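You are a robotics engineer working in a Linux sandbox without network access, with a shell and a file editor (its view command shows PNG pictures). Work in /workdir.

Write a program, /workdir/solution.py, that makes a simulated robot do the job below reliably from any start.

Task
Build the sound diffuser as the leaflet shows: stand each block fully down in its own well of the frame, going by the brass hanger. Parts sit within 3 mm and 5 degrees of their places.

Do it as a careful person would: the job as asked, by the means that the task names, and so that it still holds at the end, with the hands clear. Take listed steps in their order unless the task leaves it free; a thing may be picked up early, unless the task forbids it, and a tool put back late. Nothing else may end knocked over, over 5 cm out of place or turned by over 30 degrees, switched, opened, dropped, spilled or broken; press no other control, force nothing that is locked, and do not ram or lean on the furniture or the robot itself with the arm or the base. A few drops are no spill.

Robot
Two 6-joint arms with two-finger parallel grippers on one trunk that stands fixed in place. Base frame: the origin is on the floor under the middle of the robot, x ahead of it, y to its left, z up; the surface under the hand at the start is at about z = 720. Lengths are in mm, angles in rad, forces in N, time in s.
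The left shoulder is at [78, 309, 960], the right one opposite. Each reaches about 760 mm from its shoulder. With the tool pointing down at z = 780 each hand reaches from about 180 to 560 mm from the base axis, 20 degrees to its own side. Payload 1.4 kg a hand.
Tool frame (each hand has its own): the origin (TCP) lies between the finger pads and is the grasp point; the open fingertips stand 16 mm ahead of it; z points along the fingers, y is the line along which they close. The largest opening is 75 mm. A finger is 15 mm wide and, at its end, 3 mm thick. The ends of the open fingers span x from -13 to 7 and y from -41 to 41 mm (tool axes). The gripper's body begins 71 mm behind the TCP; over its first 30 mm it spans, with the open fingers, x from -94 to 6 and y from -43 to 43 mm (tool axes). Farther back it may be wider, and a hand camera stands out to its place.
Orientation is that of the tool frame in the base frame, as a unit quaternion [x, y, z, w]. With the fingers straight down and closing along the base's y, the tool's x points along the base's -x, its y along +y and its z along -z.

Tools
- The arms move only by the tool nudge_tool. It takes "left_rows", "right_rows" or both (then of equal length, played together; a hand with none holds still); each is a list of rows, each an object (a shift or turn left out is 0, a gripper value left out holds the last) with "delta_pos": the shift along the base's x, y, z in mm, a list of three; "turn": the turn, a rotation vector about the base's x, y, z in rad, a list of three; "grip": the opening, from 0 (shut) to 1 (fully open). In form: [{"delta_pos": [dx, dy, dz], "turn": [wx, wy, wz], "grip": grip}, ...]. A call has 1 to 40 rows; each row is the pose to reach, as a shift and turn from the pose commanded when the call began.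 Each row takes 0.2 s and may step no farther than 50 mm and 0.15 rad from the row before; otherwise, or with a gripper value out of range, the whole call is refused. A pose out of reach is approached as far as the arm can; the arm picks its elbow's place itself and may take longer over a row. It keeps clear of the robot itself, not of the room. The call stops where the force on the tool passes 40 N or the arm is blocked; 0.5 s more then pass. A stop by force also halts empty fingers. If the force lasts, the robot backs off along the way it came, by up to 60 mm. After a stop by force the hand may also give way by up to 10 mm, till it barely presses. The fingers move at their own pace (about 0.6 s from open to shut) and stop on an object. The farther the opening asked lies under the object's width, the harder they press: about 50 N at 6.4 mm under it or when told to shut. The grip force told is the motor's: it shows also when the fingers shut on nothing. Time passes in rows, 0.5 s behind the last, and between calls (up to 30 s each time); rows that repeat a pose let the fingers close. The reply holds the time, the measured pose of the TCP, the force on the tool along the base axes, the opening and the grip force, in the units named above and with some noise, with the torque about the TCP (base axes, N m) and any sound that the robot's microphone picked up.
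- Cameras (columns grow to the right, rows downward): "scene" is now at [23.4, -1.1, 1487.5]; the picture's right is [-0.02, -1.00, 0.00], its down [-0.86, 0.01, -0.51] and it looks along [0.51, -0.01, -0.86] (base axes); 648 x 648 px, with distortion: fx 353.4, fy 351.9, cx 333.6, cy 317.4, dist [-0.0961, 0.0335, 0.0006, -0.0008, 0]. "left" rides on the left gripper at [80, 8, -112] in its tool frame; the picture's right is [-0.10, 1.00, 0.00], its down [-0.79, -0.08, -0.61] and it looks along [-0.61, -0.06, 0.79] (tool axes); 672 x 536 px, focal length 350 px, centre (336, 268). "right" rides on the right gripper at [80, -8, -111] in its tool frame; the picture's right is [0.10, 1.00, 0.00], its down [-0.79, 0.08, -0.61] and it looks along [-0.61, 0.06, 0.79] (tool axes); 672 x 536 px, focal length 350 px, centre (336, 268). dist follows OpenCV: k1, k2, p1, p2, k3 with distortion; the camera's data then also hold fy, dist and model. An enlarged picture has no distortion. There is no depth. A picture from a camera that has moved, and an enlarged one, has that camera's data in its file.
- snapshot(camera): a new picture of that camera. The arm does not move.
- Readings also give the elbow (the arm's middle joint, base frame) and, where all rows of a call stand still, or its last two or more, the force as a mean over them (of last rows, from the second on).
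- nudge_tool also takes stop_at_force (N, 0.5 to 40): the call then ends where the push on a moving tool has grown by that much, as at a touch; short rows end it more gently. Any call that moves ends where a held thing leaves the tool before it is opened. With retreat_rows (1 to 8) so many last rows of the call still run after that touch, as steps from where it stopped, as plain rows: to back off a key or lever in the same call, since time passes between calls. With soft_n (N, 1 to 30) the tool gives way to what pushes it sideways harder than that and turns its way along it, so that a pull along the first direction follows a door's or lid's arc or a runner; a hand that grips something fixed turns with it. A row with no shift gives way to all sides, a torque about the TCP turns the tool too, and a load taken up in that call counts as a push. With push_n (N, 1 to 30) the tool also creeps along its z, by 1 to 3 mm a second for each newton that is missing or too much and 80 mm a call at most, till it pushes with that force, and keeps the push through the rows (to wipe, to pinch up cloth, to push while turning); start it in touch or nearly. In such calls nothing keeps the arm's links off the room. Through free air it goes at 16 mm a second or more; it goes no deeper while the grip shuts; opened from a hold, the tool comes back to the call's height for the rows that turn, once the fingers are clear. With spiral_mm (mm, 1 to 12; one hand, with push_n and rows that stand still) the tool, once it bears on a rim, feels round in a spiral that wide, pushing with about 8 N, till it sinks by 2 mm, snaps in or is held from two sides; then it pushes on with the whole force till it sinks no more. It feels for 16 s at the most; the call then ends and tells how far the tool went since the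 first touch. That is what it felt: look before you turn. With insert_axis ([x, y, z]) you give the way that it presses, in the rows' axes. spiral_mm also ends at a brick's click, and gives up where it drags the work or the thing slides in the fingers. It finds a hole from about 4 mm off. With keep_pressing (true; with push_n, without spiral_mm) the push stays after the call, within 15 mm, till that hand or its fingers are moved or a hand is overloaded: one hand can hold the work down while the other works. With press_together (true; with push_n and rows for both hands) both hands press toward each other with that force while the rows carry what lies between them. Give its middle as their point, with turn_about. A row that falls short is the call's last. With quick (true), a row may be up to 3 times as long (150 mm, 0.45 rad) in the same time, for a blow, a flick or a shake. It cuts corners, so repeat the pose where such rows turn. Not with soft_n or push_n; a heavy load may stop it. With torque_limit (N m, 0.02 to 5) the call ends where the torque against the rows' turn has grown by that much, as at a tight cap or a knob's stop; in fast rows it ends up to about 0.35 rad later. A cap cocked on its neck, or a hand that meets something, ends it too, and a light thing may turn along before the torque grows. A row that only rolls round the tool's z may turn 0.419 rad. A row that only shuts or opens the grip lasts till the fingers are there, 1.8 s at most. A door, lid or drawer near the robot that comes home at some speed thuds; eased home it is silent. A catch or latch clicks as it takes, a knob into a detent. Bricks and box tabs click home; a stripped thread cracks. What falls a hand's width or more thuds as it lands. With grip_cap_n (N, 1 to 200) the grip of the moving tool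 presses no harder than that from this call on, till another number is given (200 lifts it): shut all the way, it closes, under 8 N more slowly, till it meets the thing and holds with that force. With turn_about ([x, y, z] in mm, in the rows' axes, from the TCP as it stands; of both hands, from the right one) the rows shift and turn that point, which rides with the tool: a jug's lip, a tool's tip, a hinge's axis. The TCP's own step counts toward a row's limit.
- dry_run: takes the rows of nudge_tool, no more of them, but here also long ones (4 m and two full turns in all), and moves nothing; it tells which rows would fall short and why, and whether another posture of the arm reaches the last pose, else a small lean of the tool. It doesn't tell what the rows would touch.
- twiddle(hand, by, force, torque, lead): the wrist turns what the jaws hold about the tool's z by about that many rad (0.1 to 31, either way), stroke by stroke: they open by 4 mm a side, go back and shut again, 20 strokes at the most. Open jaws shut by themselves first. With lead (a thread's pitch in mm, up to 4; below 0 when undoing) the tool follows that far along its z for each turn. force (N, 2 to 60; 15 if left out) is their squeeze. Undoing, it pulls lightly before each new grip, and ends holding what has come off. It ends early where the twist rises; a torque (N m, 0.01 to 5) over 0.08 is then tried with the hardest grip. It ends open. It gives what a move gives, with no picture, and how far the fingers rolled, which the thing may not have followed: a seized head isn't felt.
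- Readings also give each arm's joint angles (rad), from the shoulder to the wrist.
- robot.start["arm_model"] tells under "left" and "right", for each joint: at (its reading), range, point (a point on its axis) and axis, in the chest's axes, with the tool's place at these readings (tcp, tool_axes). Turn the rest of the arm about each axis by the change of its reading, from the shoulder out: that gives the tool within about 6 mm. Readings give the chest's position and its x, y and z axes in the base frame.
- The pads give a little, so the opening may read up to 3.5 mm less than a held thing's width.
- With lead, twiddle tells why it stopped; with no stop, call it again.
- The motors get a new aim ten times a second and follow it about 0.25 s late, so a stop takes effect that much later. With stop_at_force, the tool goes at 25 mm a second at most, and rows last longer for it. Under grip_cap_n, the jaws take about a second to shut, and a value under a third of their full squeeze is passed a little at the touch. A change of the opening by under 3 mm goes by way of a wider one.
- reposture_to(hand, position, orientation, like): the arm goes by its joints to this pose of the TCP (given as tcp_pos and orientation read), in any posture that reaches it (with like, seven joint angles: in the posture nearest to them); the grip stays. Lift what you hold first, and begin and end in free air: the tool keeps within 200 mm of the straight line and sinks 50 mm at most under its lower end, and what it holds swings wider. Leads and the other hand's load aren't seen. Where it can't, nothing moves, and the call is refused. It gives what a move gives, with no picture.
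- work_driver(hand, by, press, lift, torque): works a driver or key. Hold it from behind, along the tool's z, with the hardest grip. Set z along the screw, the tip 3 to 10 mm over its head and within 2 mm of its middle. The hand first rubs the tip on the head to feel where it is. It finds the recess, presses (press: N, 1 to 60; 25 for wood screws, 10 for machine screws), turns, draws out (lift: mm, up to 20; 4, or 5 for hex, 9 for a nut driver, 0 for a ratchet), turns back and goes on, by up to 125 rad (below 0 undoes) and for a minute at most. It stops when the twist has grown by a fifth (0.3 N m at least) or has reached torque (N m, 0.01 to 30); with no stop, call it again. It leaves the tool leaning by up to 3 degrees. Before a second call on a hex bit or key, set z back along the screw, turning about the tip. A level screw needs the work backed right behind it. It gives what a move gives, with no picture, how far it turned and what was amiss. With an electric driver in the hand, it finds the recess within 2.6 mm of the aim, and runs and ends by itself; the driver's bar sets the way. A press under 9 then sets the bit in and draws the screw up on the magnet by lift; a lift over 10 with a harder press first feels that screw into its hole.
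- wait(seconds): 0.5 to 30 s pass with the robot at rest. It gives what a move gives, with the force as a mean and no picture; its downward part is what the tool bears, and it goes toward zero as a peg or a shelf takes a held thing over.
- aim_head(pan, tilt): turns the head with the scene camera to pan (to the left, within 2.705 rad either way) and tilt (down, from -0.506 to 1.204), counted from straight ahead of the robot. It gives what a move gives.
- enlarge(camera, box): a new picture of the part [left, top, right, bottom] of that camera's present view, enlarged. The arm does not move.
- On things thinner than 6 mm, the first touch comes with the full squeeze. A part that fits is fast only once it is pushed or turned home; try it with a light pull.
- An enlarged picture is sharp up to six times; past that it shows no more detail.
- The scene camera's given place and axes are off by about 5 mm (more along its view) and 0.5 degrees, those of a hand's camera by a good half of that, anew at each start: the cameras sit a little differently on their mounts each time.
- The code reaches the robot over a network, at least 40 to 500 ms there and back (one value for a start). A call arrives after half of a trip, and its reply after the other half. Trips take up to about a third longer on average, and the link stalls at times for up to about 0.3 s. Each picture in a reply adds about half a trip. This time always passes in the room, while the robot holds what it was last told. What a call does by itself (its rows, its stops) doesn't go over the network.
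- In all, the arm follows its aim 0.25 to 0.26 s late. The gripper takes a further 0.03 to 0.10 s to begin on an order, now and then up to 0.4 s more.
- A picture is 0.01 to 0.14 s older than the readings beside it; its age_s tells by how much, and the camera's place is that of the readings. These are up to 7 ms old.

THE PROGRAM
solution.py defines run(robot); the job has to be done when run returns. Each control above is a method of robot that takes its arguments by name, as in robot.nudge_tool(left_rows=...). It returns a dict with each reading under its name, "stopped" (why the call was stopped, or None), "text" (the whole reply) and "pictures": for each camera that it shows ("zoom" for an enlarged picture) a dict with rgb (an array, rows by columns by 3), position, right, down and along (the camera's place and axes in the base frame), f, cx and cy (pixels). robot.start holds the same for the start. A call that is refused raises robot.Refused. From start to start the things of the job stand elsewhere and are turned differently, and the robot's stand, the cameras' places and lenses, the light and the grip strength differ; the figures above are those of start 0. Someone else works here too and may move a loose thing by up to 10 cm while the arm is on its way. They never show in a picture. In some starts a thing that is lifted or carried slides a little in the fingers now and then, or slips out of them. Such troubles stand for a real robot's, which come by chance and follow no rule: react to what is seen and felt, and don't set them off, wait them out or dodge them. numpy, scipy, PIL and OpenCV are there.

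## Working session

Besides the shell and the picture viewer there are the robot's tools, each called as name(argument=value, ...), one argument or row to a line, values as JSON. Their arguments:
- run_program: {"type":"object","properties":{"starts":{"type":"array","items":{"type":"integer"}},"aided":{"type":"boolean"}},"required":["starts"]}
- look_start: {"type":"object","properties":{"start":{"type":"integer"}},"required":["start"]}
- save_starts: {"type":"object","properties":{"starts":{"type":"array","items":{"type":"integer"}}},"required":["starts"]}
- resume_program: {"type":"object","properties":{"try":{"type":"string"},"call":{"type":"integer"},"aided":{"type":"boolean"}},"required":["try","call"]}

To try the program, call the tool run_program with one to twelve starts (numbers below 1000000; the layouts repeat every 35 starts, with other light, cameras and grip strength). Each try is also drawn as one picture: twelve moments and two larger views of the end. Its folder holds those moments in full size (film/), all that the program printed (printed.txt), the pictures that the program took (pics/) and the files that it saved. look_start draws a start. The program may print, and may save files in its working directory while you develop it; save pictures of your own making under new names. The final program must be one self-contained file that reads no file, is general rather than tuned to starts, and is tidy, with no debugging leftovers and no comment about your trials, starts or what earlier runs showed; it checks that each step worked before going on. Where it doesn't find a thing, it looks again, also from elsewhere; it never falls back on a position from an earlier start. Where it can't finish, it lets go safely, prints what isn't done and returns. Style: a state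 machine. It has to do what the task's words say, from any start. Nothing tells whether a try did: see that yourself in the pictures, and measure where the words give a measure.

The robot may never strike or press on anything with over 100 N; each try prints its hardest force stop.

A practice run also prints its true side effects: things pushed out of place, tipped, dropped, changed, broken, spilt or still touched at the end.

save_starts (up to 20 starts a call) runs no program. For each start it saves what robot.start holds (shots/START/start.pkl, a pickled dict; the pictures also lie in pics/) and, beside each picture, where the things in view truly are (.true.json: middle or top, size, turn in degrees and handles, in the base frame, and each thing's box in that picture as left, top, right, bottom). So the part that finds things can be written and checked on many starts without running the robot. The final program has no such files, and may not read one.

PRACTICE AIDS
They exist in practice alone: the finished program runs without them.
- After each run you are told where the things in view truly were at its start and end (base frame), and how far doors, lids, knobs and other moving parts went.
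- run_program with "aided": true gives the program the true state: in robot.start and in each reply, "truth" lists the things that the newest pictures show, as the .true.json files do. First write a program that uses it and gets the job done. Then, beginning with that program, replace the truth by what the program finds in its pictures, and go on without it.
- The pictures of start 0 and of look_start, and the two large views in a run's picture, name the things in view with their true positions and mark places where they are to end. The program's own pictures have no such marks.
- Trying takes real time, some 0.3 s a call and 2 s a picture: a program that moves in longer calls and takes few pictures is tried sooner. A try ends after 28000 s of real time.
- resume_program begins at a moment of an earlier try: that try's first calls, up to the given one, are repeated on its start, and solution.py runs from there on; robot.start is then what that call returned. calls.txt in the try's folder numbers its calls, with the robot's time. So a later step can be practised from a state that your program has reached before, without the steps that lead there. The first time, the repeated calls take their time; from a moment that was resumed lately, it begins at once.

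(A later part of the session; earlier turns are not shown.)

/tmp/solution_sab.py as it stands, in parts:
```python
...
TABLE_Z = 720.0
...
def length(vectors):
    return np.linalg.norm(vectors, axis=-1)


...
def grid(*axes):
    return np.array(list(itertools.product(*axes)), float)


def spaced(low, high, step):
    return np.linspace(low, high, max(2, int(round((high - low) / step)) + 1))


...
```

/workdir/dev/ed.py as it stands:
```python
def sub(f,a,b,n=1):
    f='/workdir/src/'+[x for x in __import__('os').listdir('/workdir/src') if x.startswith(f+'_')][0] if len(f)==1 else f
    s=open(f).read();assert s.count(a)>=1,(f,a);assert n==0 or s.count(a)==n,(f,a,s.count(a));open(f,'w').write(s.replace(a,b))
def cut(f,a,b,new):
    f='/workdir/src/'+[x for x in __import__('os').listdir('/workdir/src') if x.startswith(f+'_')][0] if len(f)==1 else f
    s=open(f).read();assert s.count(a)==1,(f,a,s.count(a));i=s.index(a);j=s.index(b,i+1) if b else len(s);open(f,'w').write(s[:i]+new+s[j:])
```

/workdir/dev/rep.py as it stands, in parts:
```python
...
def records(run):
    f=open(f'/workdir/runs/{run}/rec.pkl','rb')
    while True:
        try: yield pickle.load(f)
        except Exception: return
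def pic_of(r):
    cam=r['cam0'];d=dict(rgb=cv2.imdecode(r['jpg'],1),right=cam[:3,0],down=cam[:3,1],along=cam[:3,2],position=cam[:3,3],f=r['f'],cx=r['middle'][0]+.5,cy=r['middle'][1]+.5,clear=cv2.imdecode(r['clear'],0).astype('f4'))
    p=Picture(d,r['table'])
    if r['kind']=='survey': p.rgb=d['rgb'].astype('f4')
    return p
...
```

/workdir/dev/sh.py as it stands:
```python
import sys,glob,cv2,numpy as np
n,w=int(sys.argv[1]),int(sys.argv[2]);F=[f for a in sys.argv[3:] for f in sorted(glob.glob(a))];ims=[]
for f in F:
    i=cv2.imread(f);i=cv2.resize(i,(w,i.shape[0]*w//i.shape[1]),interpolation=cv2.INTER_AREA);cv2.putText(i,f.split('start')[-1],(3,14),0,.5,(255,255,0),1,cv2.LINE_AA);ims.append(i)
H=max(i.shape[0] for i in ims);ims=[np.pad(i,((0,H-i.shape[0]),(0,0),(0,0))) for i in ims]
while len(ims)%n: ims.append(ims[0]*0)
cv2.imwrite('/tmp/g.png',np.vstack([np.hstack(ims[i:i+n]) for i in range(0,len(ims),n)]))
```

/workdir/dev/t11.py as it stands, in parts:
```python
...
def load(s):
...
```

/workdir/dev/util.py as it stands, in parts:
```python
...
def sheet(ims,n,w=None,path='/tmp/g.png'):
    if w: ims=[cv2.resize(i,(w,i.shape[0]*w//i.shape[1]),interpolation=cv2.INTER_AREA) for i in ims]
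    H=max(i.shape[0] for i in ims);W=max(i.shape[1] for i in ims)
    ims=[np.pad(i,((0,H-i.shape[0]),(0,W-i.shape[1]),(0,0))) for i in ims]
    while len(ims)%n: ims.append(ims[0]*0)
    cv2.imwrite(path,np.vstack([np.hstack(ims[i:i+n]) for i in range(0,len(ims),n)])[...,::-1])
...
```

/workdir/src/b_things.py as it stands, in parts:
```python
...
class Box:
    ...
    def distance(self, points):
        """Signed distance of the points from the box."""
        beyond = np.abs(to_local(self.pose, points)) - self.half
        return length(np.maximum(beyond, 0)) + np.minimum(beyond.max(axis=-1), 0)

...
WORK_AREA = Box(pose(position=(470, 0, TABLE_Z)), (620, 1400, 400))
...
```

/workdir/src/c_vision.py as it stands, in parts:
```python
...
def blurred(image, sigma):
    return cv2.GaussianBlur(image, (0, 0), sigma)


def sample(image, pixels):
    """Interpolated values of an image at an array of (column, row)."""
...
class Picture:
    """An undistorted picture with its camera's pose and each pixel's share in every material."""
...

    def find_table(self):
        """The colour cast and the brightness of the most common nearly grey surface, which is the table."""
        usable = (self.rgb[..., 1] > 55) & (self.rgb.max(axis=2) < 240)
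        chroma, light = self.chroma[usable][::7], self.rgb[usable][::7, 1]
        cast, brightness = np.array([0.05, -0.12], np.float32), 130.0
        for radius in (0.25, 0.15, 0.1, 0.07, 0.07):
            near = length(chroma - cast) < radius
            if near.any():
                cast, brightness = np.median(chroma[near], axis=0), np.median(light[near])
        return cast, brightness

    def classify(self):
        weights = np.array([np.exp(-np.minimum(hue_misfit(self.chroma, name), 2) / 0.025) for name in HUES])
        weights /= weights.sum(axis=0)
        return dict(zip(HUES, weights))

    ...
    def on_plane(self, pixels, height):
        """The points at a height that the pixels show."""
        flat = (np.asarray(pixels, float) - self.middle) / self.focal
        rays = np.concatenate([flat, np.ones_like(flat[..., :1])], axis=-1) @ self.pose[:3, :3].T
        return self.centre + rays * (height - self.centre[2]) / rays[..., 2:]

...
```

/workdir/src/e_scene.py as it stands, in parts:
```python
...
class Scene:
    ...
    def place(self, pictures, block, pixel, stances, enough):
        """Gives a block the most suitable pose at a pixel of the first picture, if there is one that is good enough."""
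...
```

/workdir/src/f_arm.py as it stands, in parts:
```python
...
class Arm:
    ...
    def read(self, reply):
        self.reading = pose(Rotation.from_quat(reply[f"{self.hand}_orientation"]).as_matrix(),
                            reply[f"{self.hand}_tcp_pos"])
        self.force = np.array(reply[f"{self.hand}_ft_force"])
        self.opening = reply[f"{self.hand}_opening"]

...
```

```bash
cd /workdir && ls runs/017_start73 | grep -v '^d[0-9]' ; cat dev/sum.py; python3 dev/sum.py $(ls runs | grep ^017); df -h . | tail -1
```

```text
calls.txt
film
film.png
log.txt
pics
printed.txt
rec.pkl
solution.py
# compact story of runs
import re,sys
for run in sys.argv[1:]:
    out=[];st=None;n=0
    for l in open(f'/workdir/runs/{run}/log.txt'):
        m=re.search(r'== (\w+) #(\d+)',l)
        if m:
            if st=='INSERT': out.append('i%d'%n)
            if st in('APPROACH','GRASP','CARRY','INSERT') and m[1]=='CLEAR': out.append('!%s@%s'%(st[:3],last))
            st=m[1];n=0
            if st in('INSPECT','SEARCH','SHOVE','GIVE_UP','DONE'): out.append(st+'#'+m[2])
            if st=='RECOVER': out.append('DROP')
        m=re.search(r' (d\d\d\d) ',l)
        if m: n+=1;last=m[1]
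        m=re.search(r'plan (\w)\w+ (\w\w)\w*->(\(.*?\)|\[.*?\]) \((l-?\d+) .* (c\S+)\)',l)
        if m: out.append('| %s%s%s%s%s'%(m[1].upper(),m[2],m[3].replace(' ','') if m[3][0]=='(' else '>',m[4],' '+m[5] if float(m[5][1:])>5 else ''))
        if 'carry' in l and '->[' in l and out and '>' not in [o for o in out if o[0]=='|'][-1]: out.append('aside')
        if 'SABOTAGE' in l: out.append('sab')
        if 'SLID' in l: out.append('slid')
        if 'STOP' in l and 'sabotage' not in l: out.append('stop'+st[:3])
        if ' gone ' in l: out.append('gone:'+l.split()[2][:2])
    print(run,' '.join(out))
017_start44 | Lbr(0,1)l35 | Lbr(0,1)l35 !APP@d006 gone:br | Lbr(0,1)l35 i5 | Rbr(-1,-1)l35 | Rbr(-1,-1)l35 i4 | Rye(1,0)l40 !CAR@d035 i4 i4 | Rye(0,-1)l50 i6 | Lye(-1,1)l35 i6 | Rbl(1,-1)l35 i6 | Lbl(0,0)l45 slid i6 slid i5 | Lre(1,1)l50 stopCAR DROP INSPECT#284 | Rre(1,1)l50 i7 | Lre>l1 SHOVE#328 gone:re INSPECT#335 | Lre>l-35 c6.3 | Rre(-1,0)l25 i5
017_start48 | Rbr(0,1)l25 | Rbr(0,1)l25 !APP@d006 INSPECT#27 | Rbr(0,1)l25 i4 | Rbr(-1,-1)l0 i3 | Rye(1,0)l35 !APP@d029 INSPECT#92 | Rye(1,0)l35 i4 | Rye(0,-1)l20 i4 | Rye(-1,1)l40 !APP@d054 gone:ye | Rye(-1,1)l35 i4 | Rbl(1,-1)l35 i3 | Lbl>l10 | Lbl>l10 | Rbl(0,0)l25 i3 | Rre(1,1)l40 i7 | Lre>l35 | Rre(-1,0)l15 i4
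017_start51 SEARCH#7 | Rbr(0,1)l35 | Rbr(0,1)l35 !APP@d006 INSPECT#34 | Rbr(0,1)l35 i3 | Rbr(-1,-1)l15 slid i4 | Rye(1,0)l40 i4 | Rye(0,-1)l35 i4 | Lye(-1,1)l40 | Lye(-1,1)l40 i5 | Rbl(1,-1)l40 i3 | Lbl>l30 c5.2 | Rbl(0,0)l35 i3 | Rre(1,1)l50 i4 | Lre(-1,0)l50 slid i5
017_start72 | Rbr(0,1)l15 | Rbr(0,1)l15 i3 | Rbr(-1,-1)l5 i4 | Rye(1,0)l25 i4 | Rye(0,-1)l25 i4 | Rye(-1,1)l30 i5 | Rbl(1,-1)l20 slid i2 i6 | Lbl>l20 | Lbl>l20 stopSET | Rbl(0,0)l15 slid i2 i5 | Rre(1,1)l30 i4 | Rre(-1,0)l45 i5
017_start73 | Rbr(0,1)l45 | Rbr(0,1)l45 i5 | Rbr(-1,-1)l30 i6 | Rye(-1,1)l50 c5.2 slid i4 | Lye>l20 | Lye>l20 !APP@d043 gone:ye | Rye(1,0)l50 slid i6 | Lye(0,-1)l50 !CAR@d061 i3 slid i12 | Rbl(0,0)l40 i4 | Lbl>l25 !APP@d092 INSPECT#247 | Lbl>l35 c5.9 !APP@d096 INSPECT#261 | Lbl>l25 c6.2 slid | Rbl(1,-1)l25 i3 | Rre(1,1)l45 i4 | Lre(-1,0)l50 c5.6 slid i4 slid i3 i4
017_start74 | Lbr(0,1)l40 | Lbr(0,1)l40 i4 | Rbr(-1,-1)l20 | Rbr(-1,-1)l20 i3 | Rye(1,0)l45 i4 | Rye(0,-1)l45 stopINS i3 i4 | Lye(-1,1)l30 i4 | Rbl(1,-1)l45 i3 | Lbl(0,0)l50 i3 | Lre(1,1)l50 i6 i5 | Rre(-1,0)l30 stopCAR DROP INSPECT#271 | Rre(-1,0)l30 i4
017_start77 | Rbr(0,1)l25 | Rbr(0,1)l25 i4 | Rbr(-1,-1)l30 i5 | Rye(1,0)l30 i4 | Rye(0,-1)l40 i6 | Lye(-1,1)l40 | Lye(-1,1)l40 i5 | Rbl(1,-1)l30 i4 | Lbl>l20 stopSET | Rbl(0,0)l25 i3 | Rre(1,1)l40 i4 | Lre>l35 | Rre(-1,0)l15 i4
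017_start88 | Lbr(0,1)l45 | Lbr(0,1)l45 i4 | Rbr(-1,-1)l30 | Rbr(-1,-1)l30 slid i4 | Rye(1,0)l50 i4 | Rye(0,-1)l35 i4 | Lye(-1,1)l35 i4 | Rre>l15 c6.6 stopSET | Rbl(1,-1)l50 i4 | Lbl>l20 c5.6 stopSET | Rbl(0,0)l45 !APP@d079 gone:bl | Rbl(0,0)l45 i3 | Lre(1,1)l55 c5.7 i7 | Rre(-1,0)l35 i4
/dev/vda        252G  8.1G   74G  10% /
```

View /workdir/runs/017_start73/film.png

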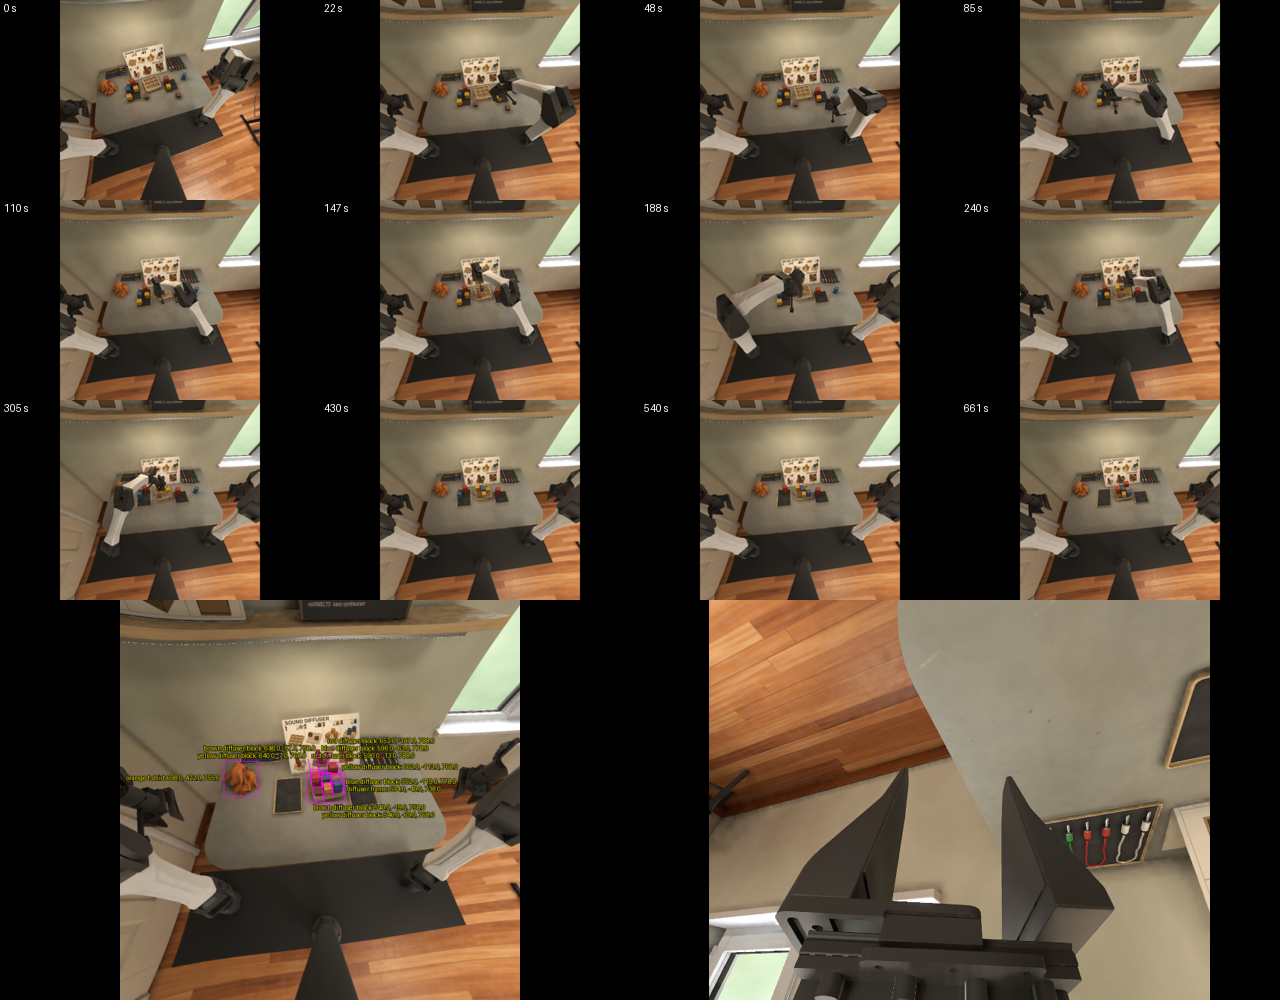

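```bash
cd /workdir && cat dev/lg.sh; bash dev/lg.sh 017_start48 d005 d006 220; echo; bash dev/lg.sh 017_start48 d028 d029 220; echo; bash dev/lg.sh 017_start51 d001 d006 200 | grep -v move | head -30; echo;  bash dev/lg.sh 017_start73 d091 d096 220; python3 dev/sh.py 3 560 runs/017_start48/d006* runs/017_start48/d029* runs/017_start51/d006* runs/017_start73/d092* runs/017_start73/d061* runs/017_start44/d035*
```

```text
# lg.sh run from to [width]
grep -v -E "TEXT" /workdir/runs/$1/log.txt | awk "/$2/{f=1} f{print} /$3/{if(f)exit}" | grep -v == | sed -E 's/ in \[[^]]*\]//' | cut -c1-${4:-180}
  35 d005 s1.5 ye100 *br100 re100 bl99 ERR [-1.6 -0.2 -0.7] t0
  38 d006 s0.6 ye100 *br66 bl100 ERR [-2.0 -0.6 -0.7] t0

 132 d028 [] [560.1 -123.8 738.0] 888 wo99 br100w ye100 ye100 br97w ye100 bl99 re99 bl99 re99
 132 plan right yellow->(1, 0) (l35 d20.0 x0.0 dr0 c0.9)
 138 d029 s0.7 wo98 br100 *ye63 br100 re96 bl99 ERR [-0.3 0.7 -0.9] t0

   8 d001 ["leaflet's plan"] [581.9 -98.9 738.0] 1038 wo100 br95 ye100 ye98 br98 ye100 bl98 re99 re97 bl100
   8 plan right brown->(0, 1) (l35 d8.0 x0.0 dr0 c2.1)
  29 d002 s2.9 *wo99 br98 ye98 ye100 br92 ye100 bl99 re100 bl100
  36 d003 s1.9 *wo99 br98 ye100 ye86 bl97 re99
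  42 d004 s2.0 *wo100 br100 ye100 ye100 br99 ye94 bl99 re99 re98 bl99
  48 plan right brown->(0, 1) (l35 d8.0 x0.0 dr0 c2.2)
  53 d005 s2.0 wo100 ye100 *br99 re98 bl98 ERR [0.1 0.2 1.1] t0
  57 d006 s1.1 *br59 re99 bl100 ERR [0.1 -0.3 0.4] t0

 406 d091 [] [600.2 -63.9 738.0] 1616 wo91 br85w br100w ye95w ye97w bl99 re100 re99 bl90w ye98w
 406 plan left blue->[350. -70. 760.] (l25 d20.0 x0.0 dr0 c4.5)
 414 d092 s1.8 wo10 br45 ye69 *bl100 re99 bl96 ERR [-1.8 0.2 -0.1] t0
 419 d093 [] [600.2 -63.9 738.0] 1615 wo89 br85w br100w ye100w ye97w bl100 re100 re99 bl90w ye98w
 425 d094 s1.1 *wo9 br39 br0 ye46 ye37 bl99 re97 bl98
 425 d095 s0.2 *wo12 br45 br0 ye52 bl100 re100 bl100
 430 plan left blue->[350. -70. 760.] (l35 d40.0 x0.0 dr0 c5.9)
 439 d096 s0.6 wo10 ye100 *bl96 re98 bl100 ERR [-1.8 -0.1 -0.1] t0
```

View /tmp/g.png

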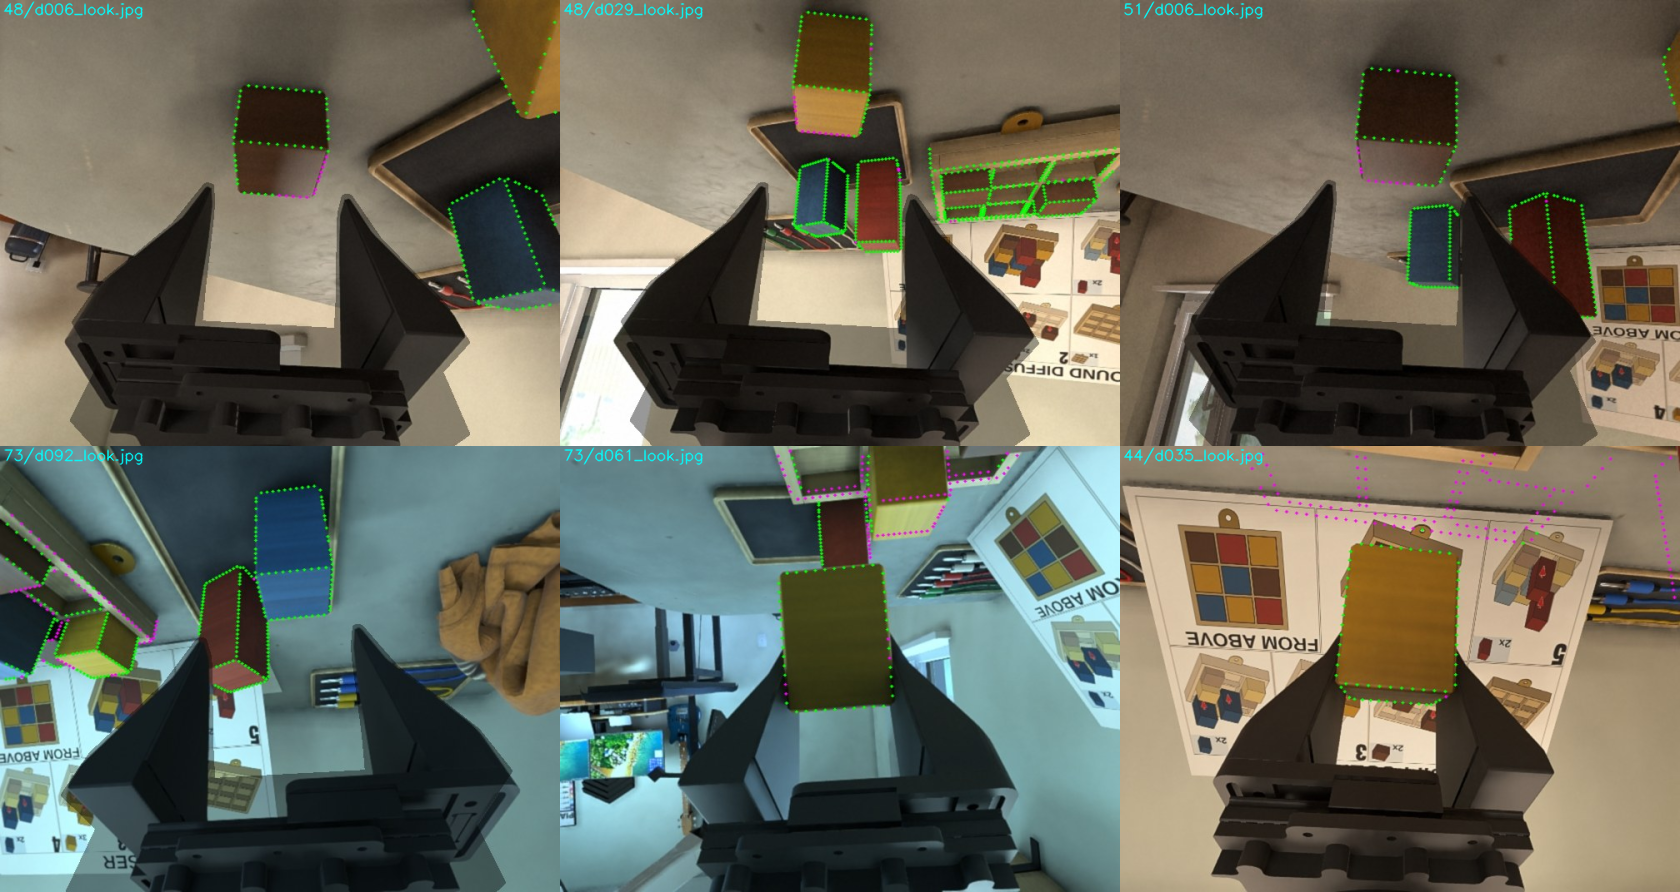

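```bash
cd /workdir && cat > dev/c2.py <<'EOF'
exec(open('/workdir/dev/rep.py').read())
import os
for run in sorted(x for x in os.listdir('runs') if x[:3] in('011','012','015','017')):
    seen={}
    for r in records(run):
        if r['kind']=='move':continue
        k=r.get('hand','head')
        if k not in seen: seen[k]=r['table']
        if len(seen)==3:break
    print(run,' '.join('%s %.2f %.2f %d |'%(k[0],*seen[k][0],seen[k][1]) for k in sorted(seen)))
EOF
python3 dev/c2.py; bash dev/lg.sh 017_start44 d031 d040 220
```

```text
011_start0 h 0.08 -0.14 129 | l 0.05 -0.12 154 | r 0.05 -0.12 130 |
011_start1 h 0.12 -0.15 107 | l 0.14 -0.14 112 | r 0.07 -0.12 114 |
011_start13 h 0.09 -0.16 92 | r 0.09 -0.16 104 |
011_start14 h 0.11 -0.17 159 | l 0.14 -0.19 119 | r 0.06 -0.12 128 |
011_start17 h 0.02 -0.12 98 | l 0.04 -0.13 124 | r 0.00 -0.09 113 |
011_start18 h 0.13 -0.18 104 | l 0.11 -0.18 108 | r 0.07 -0.17 100 |
011_start2 h 0.10 -0.11 107 | l 0.12 -0.12 128 | r 0.10 -0.13 97 |
011_start3 h 0.06 -0.15 116 | l 0.07 -0.17 125 | r 0.07 -0.15 105 |
011_start4 h 0.12 -0.17 110 | l 0.08 -0.16 121 | r 0.07 -0.14 114 |
011_start5 h 0.07 -0.12 113 | r 0.08 -0.12 105 |
011_start7 h 0.03 -0.11 109 | l 0.07 -0.16 117 | r 0.05 -0.12 103 |
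011_start9 h 0.13 -0.13 101 | l 0.09 -0.11 107 | r 0.07 -0.12 96 |
012_start10 h 0.06 -0.18 102 | l 0.05 -0.15 119 | r 0.11 -0.20 88 |
012_start11 h 0.09 -0.14 81 | l 0.10 -0.16 104 | r 0.08 -0.13 99 |
012_start12 h 0.08 -0.15 109 | l 0.12 -0.20 131 | r 0.10 -0.16 148 |
012_start13 h 0.09 -0.16 92 | l 0.09 -0.19 116 | r 0.09 -0.16 108 |
012_start14 h 0.11 -0.17 159 | l 0.13 -0.18 126 | r 0.06 -0.12 131 |
012_start15 h 0.16 -0.20 95 | r 0.12 -0.19 99 |
012_start17 h 0.02 -0.12 97 | l 0.04 -0.13 129 | r 0.01 -0.09 121 |
012_start18 h 0.13 -0.18 104 | l 0.11 -0.18 120 | r 0.07 -0.17 98 |
012_start19 h 0.07 -0.14 95 | l 0.10 -0.17 132 | r 0.11 -0.17 92 |
012_start5 h 0.07 -0.12 113 | l 0.08 -0.17 116 | r 0.08 -0.12 103 |
012_start6 h 0.09 -0.16 95 | l 0.10 -0.16 120 | r 0.08 -0.14 109 |
012_start8 h 0.11 -0.17 111 | l 0.05 -0.12 129 | r 0.09 -0.14 106 |
015_start16 h 0.01 -0.12 104 | r 0.08 -0.15 110 |
015_start35 h 0.08 -0.12 93 | l 0.12 -0.12 122 | r 0.06 -0.10 103 |
015_start36 h 0.10 -0.12 125 | l 0.13 -0.15 129 | r 0.10 -0.12 104 |
015_start37 h 0.10 -0.12 109 | l 0.08 -0.14 112 | r 0.07 -0.11 121 |
015_start38 h 0.04 -0.15 112 | l 0.07 -0.13 151 | r 0.04 -0.12 125 |
015_start39 h 0.10 -0.14 110 | l 0.09 -0.15 99 | r 0.12 -0.18 104 |
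015_start42 h 0.09 -0.21 99 | l 0.09 -0.18 113 | r 0.01 -0.12 111 |
015_start43 h 0.04 -0.13 135 | l 0.12 -0.15 114 | r 0.09 -0.16 123 |
015_start44 h 0.09 -0.19 129 | l 0.10 -0.15 134 | r 0.10 -0.18 136 |
015_start46 h 0.09 -0.16 99 | l 0.09 -0.17 120 | r 0.04 -0.14 113 |
015_start52 h 0.14 -0.19 129 | l 0.09 -0.16 137 | r 0.06 -0.14 127 |
015_start53 h 0.07 -0.16 98 | l 0.06 -0.15 117 |
017_start44 h 0.09 -0.19 129 | l 0.10 -0.15 133 | r 0.10 -0.18 125 |
017_start48 h 0.06 -0.14 111 | l 0.06 -0.16 118 | r 0.08 -0.15 104 |
017_start51 h 0.09 -0.17 88 | l 0.13 -0.21 103 | r 0.12 -0.17 86 |
017_start72 h 0.09 -0.12 92 | l 0.10 -0.12 119 | r 0.11 -0.12 110 |
017_start73 h -0.08 -0.09 126 | l -0.16 -0.15 127 | r 0.10 -0.18 130 |
017_start74 h 0.11 -0.18 116 | l 0.06 -0.13 126 | r 0.08 -0.15 115 |
017_start77 h 0.07 -0.13 95 | l 0.06 -0.15 112 | r 0.03 -0.11 105 |
017_start88 h 0.10 -0.14 103 | l 0.07 -0.12 110 | r 0.07 -0.12 90 |
 143 d031 [] [552.7 -47.7 738.0] 1004 wo99 ye96 ye100 br93w ye100 re100 bl98 re100 bl100 br100w
 143 plan right yellow->(1, 0) (l40 d20.0 x0.0 dr0 c1.4)
 152 d032 s0.6 wo98 *ye100 ye95 br90 ye93 re100 re96 bl93 ERR [1.3 -1.9 -0.2] t0
 155 d033 s0.9 wo89 *ye100 ye98 br97 ye88 re97 bl100 ERR [1.2 -1.8 -0.0] t0
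 158 at grasp [0.2 1.7 -0.3 0.2 -0.1 -0.1]
 161 d034 s0.9 *wo91 br100 re100 bl92 *ye99 G [1.8 -0.0 10.2 39.9] ERR [2.0 -0.9 0.4] t0
 161 carry right yellow->(1, 0) (l40 d19.8 x1.8 dr0 c0.7)
 166 d035 s0.0 *wo1 re3 br1 *ye99 G [2.1 0.0 10.3 39.9] foot [0.2 -0.2 52.5] rot [-0.7 1.0 0.9] Fz-2 ERR [-10.9 -4.6 -26.5] t3
 172 d036 [] [552.7 -47.7 738.0] 1115 wo99 ye59 ye100 br94w ye100 re100 bl98 re100 bl100 br100w
 172 carry right yellow->(1, 0) (l40 d19.7 x2.1 dr0 c2.2)
 179 d037 s0.8 *wo100 re100 *ye98 G [2.2 0.1 10.3 40.0] foot [-6.5 1.4 82.4] rot [0.9 -0.6 0.8] Fz0 ERR [3.6 2.0 4.4] t1
 182 d038 s2.4 *wo98 br97 *ye98 G [2.2 0.0 10.2 40.1] foot [-9.5 -3.3 28.1] rot [-0.6 1.7 0.4] Fz0 ERR [0.8 1.1 0.1] t2
 185 d039 s0.6 *wo99 br98 *ye96 G [2.3 0.1 10.3 40.1] foot [-0.2 -0.8 34.1] rot [-0.3 0.2 0.1] Fz0 ERR [1.3 1.5 1.1] t0
 187 d040 s0.4 *wo100 br96 *ye99 G [2.3 0.1 10.2 40.1] foot [1.3 -0.9 4.6] rot [-0.1 -0.3 -0.1] Fz1 ERR [0.5 1.2 0.6] t0
```

```bash
cd /workdir && cat > dev/c3.py <<'EOF'
exec(open('/workdir/dev/rep.py').read())
for r in records('017_start73'):
    if r['kind']=='look' and r['hand']=='left' and r['n'] in(39,40,41,42,43,61,92,94) or r['kind']=='survey' and r['n'] in (1,91):
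        p=pic_of(r);c=(p.chroma+p.table[0])[(p.rgb[...,1]>55)&(p.rgb.max(2)<240)]
        H,a,b=np.histogram2d(*c.T,bins=np.arange(-.6,.6,.02));H=cv2.GaussianBlur(H,(0,0),1.5);i,j=np.unravel_index(H.argmax(),H.shape)
        print(r['n'],r['state'],p.table,a[i]+.01,b[j]+.01)
EOF
python3 dev/c3.py; ls runs/017_start73/pics | head -8; ls runs/017_start73/pics | grep left | head -4
```

```text
1 SURVEY (array([-0.08, -0.09], dtype=float32), np.float32(126.70537)) -0.08999999999999954 -0.08999999999999954
39 CALIBRATE (array([-0.16, -0.15], dtype=float32), np.float32(127.84364)) -0.2899999999999997 0.030000000000000575
40 CALIBRATE (array([-0.11, -0.23], dtype=float32), np.float32(122.378426)) -0.2899999999999997 0.030000000000000575
41 CALIBRATE (array([-0.14, -0.17], dtype=float32), np.float32(118.84743)) -0.2899999999999997 0.010000000000000555
42 APPROACH (array([-0.14, -0.17], dtype=float32), np.float32(118.84743)) -0.2899999999999997 0.030000000000000575
43 APPROACH (array([-0.14, -0.17], dtype=float32), np.float32(118.84743)) -0.2899999999999997 0.030000000000000575
61 CARRY (array([-0.14, -0.17], dtype=float32), np.float32(118.84743)) -0.2899999999999997 0.030000000000000575
91 SURVEY (array([-0.08, -0.09], dtype=float32), np.float32(130.31227)) -0.08999999999999954 -0.08999999999999954
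92 APPROACH (array([-0.14, -0.17], dtype=float32), np.float32(118.84743)) -0.2699999999999997 0.030000000000000575
94 INSPECT (array([-0.14, -0.17], dtype=float32), np.float32(118.84743)) -0.2699999999999997 0.030000000000000575
000_left.json
000_left.png
000_right.json
000_right.png
000_scene.json
000_scene.png
002_scene.json
002_scene.png
000_left.json
000_left.png
129_left.json
129_left.png
```

save_starts(
  starts=[73,105,106,107,108,109,110,111,112,113,114,115,116,117,118,119,120,121,122,123],
)

```text
shots/73: start.pkl, pics/000_scene.true.json, pics/000_right.true.json, pics/000_left.true.json
shots/105: start.pkl, pics/000_scene.true.json, pics/000_right.true.json, pics/000_left.true.json
shots/106: start.pkl, pics/000_scene.true.json, pics/000_right.true.json, pics/000_left.true.json
shots/107: start.pkl, pics/000_scene.true.json, pics/000_right.true.json, pics/000_left.true.json
shots/108: start.pkl, pics/000_scene.true.json, pics/000_right.true.json, pics/000_left.true.json
shots/109: start.pkl, pics/000_scene.true.json, pics/000_right.true.json, pics/000_left.true.json
shots/110: start.pkl, pics/000_scene.true.json, pics/000_right.true.json, pics/000_left.true.json
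shots/111: start.pkl, pics/000_scene.true.json, pics/000_right.true.json, pics/000_left.true.json
shots/112: start.pkl, pics/000_scene.true.json, pics/000_right.true.json, pics/000_left.true.json
shots/113: start.pkl, pics/000_scene.true.json, pics/000_right.true.json, pics/000_left.true.json
shots/114: start.pkl, pics/000_scene.true.json, pics/000_right.true.json, pics/000_left.true.json
shots/115: start.pkl, pics/000_scene.true.json, pics/000_right.true.json, pics/000_left.true.json
shots/116: start.pkl, pics/000_scene.true.json, pics/000_right.true.json, pics/000_left.true.json
shots/117: start.pkl, pics/000_scene.true.json, pics/000_right.true.json, pics/000_left.true.json
shots/118: start.pkl, pics/000_scene.true.json, pics/000_right.true.json, pics/000_left.true.json
shots/119: start.pkl, pics/000_scene.true.json, pics/000_right.true.json, pics/000_left.true.json
shots/120: start.pkl, pics/000_scene.true.json, pics/000_right.true.json, pics/000_left.true.json
shots/121: start.pkl, pics/000_scene.true.json, pics/000_right.true.json, pics/000_left.true.json
shots/122: start.pkl, pics/000_scene.true.json, pics/000_right.true.json, pics/000_left.true.json
shots/123: start.pkl, pics/000_scene.true.json, pics/000_right.true.json, pics/000_left.true.json
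```

```bash
cd /workdir && python3 - <<'EOF'
exec(open('/workdir/dev/util.py').read())
ims=[]
for s in [73]+list(range(105,124)):
    st=pickle.load(open(f'shots/{s}/start.pkl','rb'))
    for k in('left','scene','right'): ims.append(cv2.resize(st['pictures'][k]['rgb'],(130,104),interpolation=cv2.INTER_AREA))
sheet(ims,12)
EOF
```

```text
(no output)
```

View /tmp/g.png

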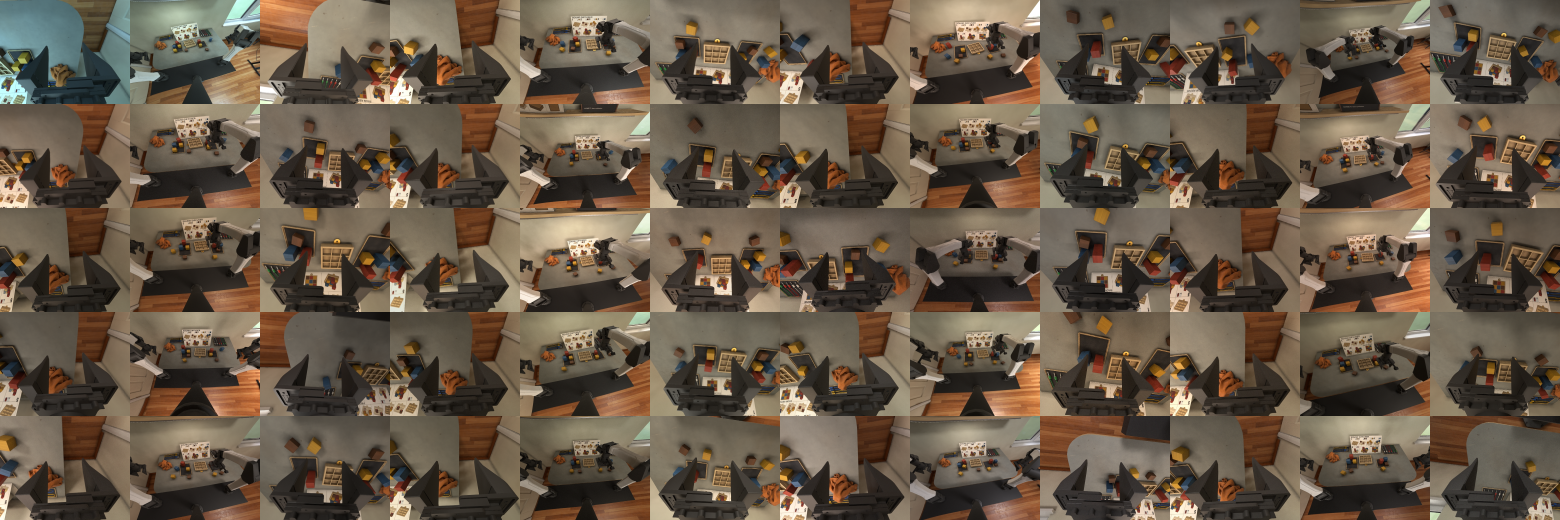

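save_starts(
  starts=[140,141,142,143,144,145,146,147,148,149,150,151,152,153,154,155,156,157,158,159],
)

```text
shots/140: start.pkl, pics/000_scene.true.json, pics/000_right.true.json, pics/000_left.true.json
shots/141: start.pkl, pics/000_scene.true.json, pics/000_right.true.json, pics/000_left.true.json
shots/142: start.pkl, pics/000_scene.true.json, pics/000_right.true.json, pics/000_left.true.json
shots/143: start.pkl, pics/000_scene.true.json, pics/000_right.true.json, pics/000_left.true.json
shots/144: start.pkl, pics/000_scene.true.json, pics/000_right.true.json, pics/000_left.true.json
shots/145: start.pkl, pics/000_scene.true.json, pics/000_right.true.json, pics/000_left.true.json
shots/146: start.pkl, pics/000_scene.true.json, pics/000_right.true.json, pics/000_left.true.json
shots/147: start.pkl, pics/000_scene.true.json, pics/000_right.true.json, pics/000_left.true.json
shots/148: start.pkl, pics/000_scene.true.json, pics/000_right.true.json, pics/000_left.true.json
shots/149: start.pkl, pics/000_scene.true.json, pics/000_right.true.json, pics/000_left.true.json
shots/150: start.pkl, pics/000_scene.true.json, pics/000_right.true.json, pics/000_left.true.json
shots/151: start.pkl, pics/000_scene.true.json, pics/000_right.true.json, pics/000_left.true.json
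shots/152: start.pkl, pics/000_scene.true.json, pics/000_right.true.json, pics/000_left.true.json
shots/153: start.pkl, pics/000_scene.true.json, pics/000_right.true.json, pics/000_left.true.json
shots/154: start.pkl, pics/000_scene.true.json, pics/000_right.true.json, pics/000_left.true.json
shots/155: start.pkl, pics/000_scene.true.json, pics/000_right.true.json, pics/000_left.true.json
shots/156: start.pkl, pics/000_scene.true.json, pics/000_right.true.json, pics/000_left.true.json
shots/157: start.pkl, pics/000_scene.true.json, pics/000_right.true.json, pics/000_left.true.json
shots/158: start.pkl, pics/000_scene.true.json, pics/000_right.true.json, pics/000_left.true.json
shots/159: start.pkl, pics/000_scene.true.json, pics/000_right.true.json, pics/000_left.true.json
```

save_starts(
  starts=[175,176,177,178,179,180,181,182,183,184,185,186,187,188,189,190,191,192,193,194],
)

```text
shots/175: start.pkl, pics/000_scene.true.json, pics/000_right.true.json, pics/000_left.true.json
shots/176: start.pkl, pics/000_scene.true.json, pics/000_right.true.json, pics/000_left.true.json
shots/177: start.pkl, pics/000_scene.true.json, pics/000_right.true.json, pics/000_left.true.json
shots/178: start.pkl, pics/000_scene.true.json, pics/000_right.true.json, pics/000_left.true.json
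shots/179: start.pkl, pics/000_scene.true.json, pics/000_right.true.json, pics/000_left.true.json
shots/180: start.pkl, pics/000_scene.true.json, pics/000_right.true.json, pics/000_left.true.json
shots/181: start.pkl, pics/000_scene.true.json, pics/000_right.true.json, pics/000_left.true.json
shots/182: start.pkl, pics/000_scene.true.json, pics/000_right.true.json, pics/000_left.true.json
shots/183: start.pkl, pics/000_scene.true.json, pics/000_right.true.json, pics/000_left.true.json
shots/184: start.pkl, pics/000_scene.true.json, pics/000_right.true.json, pics/000_left.true.json
shots/185: start.pkl, pics/000_scene.true.json, pics/000_right.true.json, pics/000_left.true.json
shots/186: start.pkl, pics/000_scene.true.json, pics/000_right.true.json, pics/000_left.true.json
shots/187: start.pkl, pics/000_scene.true.json, pics/000_right.true.json, pics/000_left.true.json
shots/188: start.pkl, pics/000_scene.true.json, pics/000_right.true.json, pics/000_left.true.json
shots/189: start.pkl, pics/000_scene.true.json, pics/000_right.true.json, pics/000_left.true.json
shots/190: start.pkl, pics/000_scene.true.json, pics/000_right.true.json, pics/000_left.true.json
shots/191: start.pkl, pics/000_scene.true.json, pics/000_right.true.json, pics/000_left.true.json
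shots/192: start.pkl, pics/000_scene.true.json, pics/000_right.true.json, pics/000_left.true.json
shots/193: start.pkl, pics/000_scene.true.json, pics/000_right.true.json, pics/000_left.true.json
shots/194: start.pkl, pics/000_scene.true.json, pics/000_right.true.json, pics/000_left.true.json
```

save_starts(
  starts=[210,211,212,213,214,215,216,217,218,219,220,221,222,223,224,225,226,227,228,229],
)

```text
shots/210: start.pkl, pics/000_scene.true.json, pics/000_right.true.json, pics/000_left.true.json
shots/211: start.pkl, pics/000_scene.true.json, pics/000_right.true.json, pics/000_left.true.json
shots/212: start.pkl, pics/000_scene.true.json, pics/000_right.true.json, pics/000_left.true.json
shots/213: start.pkl, pics/000_scene.true.json, pics/000_right.true.json, pics/000_left.true.json
shots/214: start.pkl, pics/000_scene.true.json, pics/000_right.true.json, pics/000_left.true.json
shots/215: start.pkl, pics/000_scene.true.json, pics/000_right.true.json, pics/000_left.true.json
shots/216: start.pkl, pics/000_scene.true.json, pics/000_right.true.json, pics/000_left.true.json
shots/217: start.pkl, pics/000_scene.true.json, pics/000_right.true.json, pics/000_left.true.json
shots/218: start.pkl, pics/000_scene.true.json, pics/000_right.true.json, pics/000_left.true.json
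shots/219: start.pkl, pics/000_scene.true.json, pics/000_right.true.json, pics/000_left.true.json
shots/220: start.pkl, pics/000_scene.true.json, pics/000_right.true.json, pics/000_left.true.json
shots/221: start.pkl, pics/000_scene.true.json, pics/000_right.true.json, pics/000_left.true.json
shots/222: start.pkl, pics/000_scene.true.json, pics/000_right.true.json, pics/000_left.true.json
shots/223: start.pkl, pics/000_scene.true.json, pics/000_right.true.json, pics/000_left.true.json
shots/224: start.pkl, pics/000_scene.true.json, pics/000_right.true.json, pics/000_left.true.json
shots/225: start.pkl, pics/000_scene.true.json, pics/000_right.true.json, pics/000_left.true.json
shots/226: start.pkl, pics/000_scene.true.json, pics/000_right.true.json, pics/000_left.true.json
shots/227: start.pkl, pics/000_scene.true.json, pics/000_right.true.json, pics/000_left.true.json
shots/228: start.pkl, pics/000_scene.true.json, pics/000_right.true.json, pics/000_left.true.json
shots/229: start.pkl, pics/000_scene.true.json, pics/000_right.true.json, pics/000_left.true.json
```

save_starts(
  starts=[245,246,247,248,249,250,251,252,253,254,255,256,257,258,259,260,261,262,263,264],
)

```text
shots/245: start.pkl, pics/000_scene.true.json, pics/000_right.true.json, pics/000_left.true.json
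shots/246: start.pkl, pics/000_scene.true.json, pics/000_right.true.json, pics/000_left.true.json
shots/247: start.pkl, pics/000_scene.true.json, pics/000_right.true.json, pics/000_left.true.json
shots/248: start.pkl, pics/000_scene.true.json, pics/000_right.true.json, pics/000_left.true.json
shots/249: start.pkl, pics/000_scene.true.json, pics/000_right.true.json, pics/000_left.true.json
shots/250: start.pkl, pics/000_scene.true.json, pics/000_right.true.json, pics/000_left.true.json
shots/251: start.pkl, pics/000_scene.true.json, pics/000_right.true.json, pics/000_left.true.json
shots/252: start.pkl, pics/000_scene.true.json, pics/000_right.true.json, pics/000_left.true.json
shots/253: start.pkl, pics/000_scene.true.json, pics/000_right.true.json, pics/000_left.true.json
shots/254: start.pkl, pics/000_scene.true.json, pics/000_right.true.json, pics/000_left.true.json
shots/255: start.pkl, pics/000_scene.true.json, pics/000_right.true.json, pics/000_left.true.json
shots/256: start.pkl, pics/000_scene.true.json, pics/000_right.true.json, pics/000_left.true.json
shots/257: start.pkl, pics/000_scene.true.json, pics/000_right.true.json, pics/000_left.true.json
shots/258: start.pkl, pics/000_scene.true.json, pics/000_right.true.json, pics/000_left.true.json
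shots/259: start.pkl, pics/000_scene.true.json, pics/000_right.true.json, pics/000_left.true.json
shots/260: start.pkl, pics/000_scene.true.json, pics/000_right.true.json, pics/000_left.true.json
shots/261: start.pkl, pics/000_scene.true.json, pics/000_right.true.json, pics/000_left.true.json
shots/262: start.pkl, pics/000_scene.true.json, pics/000_right.true.json, pics/000_left.true.json
shots/263: start.pkl, pics/000_scene.true.json, pics/000_right.true.json, pics/000_left.true.json
shots/264: start.pkl, pics/000_scene.true.json, pics/000_right.true.json, pics/000_left.true.json
```

```bash
cd /workdir && python3 - <<'EOF'
exec(open('dev/ed.py').read())
cut('c','    def find_table(self):','    def classify(self):','''    def find_table(self):
        """The colour cast and the brightness of the table, whose colour is the most common one at its place."""
        pixels = grid(*(spaced(2, size - 3, size / 100) for size in self.size))
        chroma, light = sample(self.chroma, pixels), sample(self.rgb[..., 1], pixels)
        lit = light >= 0.5 * np.percentile(light, 75)
        weights = lit * np.where(WORK_AREA.distance(self.on_plane(pixels, TABLE_Z)) < -100, 1, 0.05)
        common = max(chroma[lit][::25], key=lambda cast: weights @ (length(chroma - cast) < 0.05))
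        near = lit & (length(chroma - common) < 0.07)
        return np.median(chroma[near], axis=0), np.median(light[near])

''')
EOF
grep -n "def classify" -B3 -A2 src/c_vision.py
cat > dev/c2.py <<'EOF'
exec(open('/workdir/dev/rep.py').read())
import os
D=[]
for run in sorted(x for x in os.listdir('runs') if x[:3] in('012','015','017')):
    for r in records(run):
        if r['kind']=='move' or not(r['state']=='CALIBRATE' or r['n']==1):continue
        old=r['table'];r['table']=None;new=pic_of(r).table;d=np.r_[new[0]-old[0],new[1]/old[1]-1];D.append(d)
        if np.abs(d[:2]).max()>.03 or abs(d[2])>.15: print(run,r['n'],d)
print(np.median(D,axis=0)*100,np.std(D,axis=0)*100)
EOF
python3 dev/c2.py
python3 - <<'EOF'
exec(open('/workdir/dev/util.py').read())
import os
R=[];N=[]
for s in sorted(map(int,os.listdir('shots'))):
    st=pickle.load(open(f'shots/{s}/start.pkl','rb'))
    for k in('left','scene','right'):
        d=st['pictures'][k];p=Picture(d);g=d['rgb'][...,1].astype('f4')
        hi=np.abs(g-blurred(g,1));gr=np.hypot(*np.gradient(blurred(g,.5)));gr2=np.hypot(*np.gradient(blurred(g,2)))
        R.append([*p.table[0],p.table[1],np.median(hi),np.percentile(gr,99)/np.percentile(gr2,99),(d['rgb'].max(2)>250).mean()]);N.append((s,k[0]))
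R=np.array(R)
for i,n in enumerate('r b bright noise sharp sat'.split()):
    o=np.argsort(R[:,i]);print(n,np.percentile(R[:,i],[5,50,95]),[('%d%s'%N[j],round(R[j,i].item(),2)) for j in [*o[:5],*o[-5:]]])
EOF
```

```text
59-        near = lit & (length(chroma - common) < 0.07)
60-        return np.median(chroma[near], axis=0), np.median(light[near])
61-
62:    def classify(self):
63-        weights = np.array([np.exp(-np.minimum(hue_misfit(self.chroma, name), 2) / 0.025) for name in HUES])
64-        weights /= weights.sum(axis=0)
012_start13 76 [ 0.    0.   -0.18]
012_start8 4 [0.   0.   0.15]
012_start8 102 [ 0.   -0.   -0.17]
015_start38 2 [-0.    0.    0.15]
015_start46 3 [0.   0.   0.18]
017_start73 39 [-0.12  0.18  0.13]
017_start73 40 [-0.17  0.26  0.27]
017_start73 41 [-0.14  0.18  0.37]
017_start74 15 [-0.   0.   0.2]
017_start88 17 [ 0.   -0.    0.16]
[ 0.07 -0.06  0.1 ] [1.82 2.62 7.07]
r [0.04 0.09 0.14] [('73l', -0.28), ('73s', -0.09), ('183r', -0.04), ('17r', 0.0), ('16s', 0.01), ('180l', 0.16), ('218l', 0.16), ('253l', 0.17), ('156l', 0.17), ('262s', 0.18)]
b [-0.21 -0.16 -0.11] [('262s', -0.25), ('257s', -0.23), ('119s', -0.22), ('193s', -0.22), ('117s', -0.22), ('215l', -0.09), ('122r', -0.09), ('183r', -0.09), ('17r', -0.08), ('73l', 0.04)]
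bright [ 91.75 111.92 142.05] [('10r', 75.62), ('116r', 77.85), ('191r', 81.48), ('150l', 82.81), ('117l', 82.96), ('147r', 152.62), ('148s', 153.05), ('227l', 155.58), ('147s', 157.43), ('14s', 168.35)]
noise [0.49 0.81 1.39] [('108l', 0.46), ('158l', 0.46), ('116r', 0.47), ('190l', 0.47), ('142r', 0.47), ('221r', 1.49), ('11r', 1.5), ('118r', 1.5), ('114l', 1.52), ('246s', 1.53)]
sharp [1.86 2.29 2.71] [('109l', 1.65), ('253l', 1.7), ('263r', 1.76), ('212l', 1.77), ('185l', 1.78), ('210r', 2.84), ('11r', 2.88), ('114l', 2.88), ('252r', 2.91), ('211r', 2.93)]
sat [0.   0.   0.03] [('264s', 0.0), ('263r', 0.0), ('0r', 0.0), ('13r', 0.0), ('16r', 0.0), ('149l', 0.04), ('247l', 0.05), ('147r', 0.05), ('214l', 0.05), ('14s', 0.27)]
```

```bash
cd /workdir && cat dev/mv.py; python3 dev/mv.py 017_start44 158 184; sed -n 1,200p dev/debug.py | grep -n "ERR" | cut -c1-400
```

```text
# mv.py run t0 t1: recorded moves
exec(open('/workdir/dev/rep.py').read())
run,t0,t1=sys.argv[1],float(sys.argv[2]),float(sys.argv[3])
for r in records(run):
    if r['kind']=='move' and t0<=r['t']<=t1:
        L=Linkage(r['hand'],START)
        print('%.0f'%r['t'],r['state'][:4],r['n'],r['reading'][:3,3].round(),'lag',d6(r['command'],r['reading']),'q',L.angles(r['command']).round(2),'F',r['force'].round(),(r['stopped'] or '')[:30])
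158 GRAS 7 [ 330. -204.  752.] lag [ 0.3  1.5 -0.4  0.1 -0.1 -0.1] q [ 0.1   0.4   2.49  0.02  0.94 -1.06] F [-1. -0.  3.] 
160 GRAS 1 [ 330. -205.  752.] lag [ 0.9 -0.6 -0.2 -0.1 -0.  -0.2] q [ 0.1   0.4   2.49  0.01  0.94 -1.05] F [ 0. -0.  3.] 
161 GRAS 3 [ 332. -205.  770.] lag [ 1.6 -0.1 -1.4  0.1 -0.5 -0. ] q [ 0.1   0.32  2.47  0.1   0.94 -1.05] F [ 1.  1. -2.] 
166 CARR 20 [608. -62. 836.] lag [ 1.   0.6 -6.6 -0.5  1.   1. ] q [0.46 1.11 0.73 0.75 1.85 0.32] F [ 7.  4. -2.] 
172 CLEA 22 [ 308. -558.  959.] lag [ 0.8 -2.   3.5 -1.   0.1 -1.3] q [-0.8   0.4   1.43  1.22  1.49 -0.39] F [-2.  2. -2.] 
179 CARR 26 [603. -62. 864.] lag [ 1.3  2.4  5.1  1.  -0.9  0.7] q [0.47 1.06 0.77 0.77 1.85 0.33] F [-1. -0.  1.] 
182 INSE 7 [604. -64. 813.] lag [-4.9 -1.3 -2.6 -0.4  1.4  0.4] q [0.46 1.13 0.8  0.66 1.86 0.32] F [-8. -4.  0.] 
56:    if tb and b is not scene.frame: ex+=['ERR',b.centre-tb[0]-_LAST.get('off',0),'t%d'%tb[1]]
```

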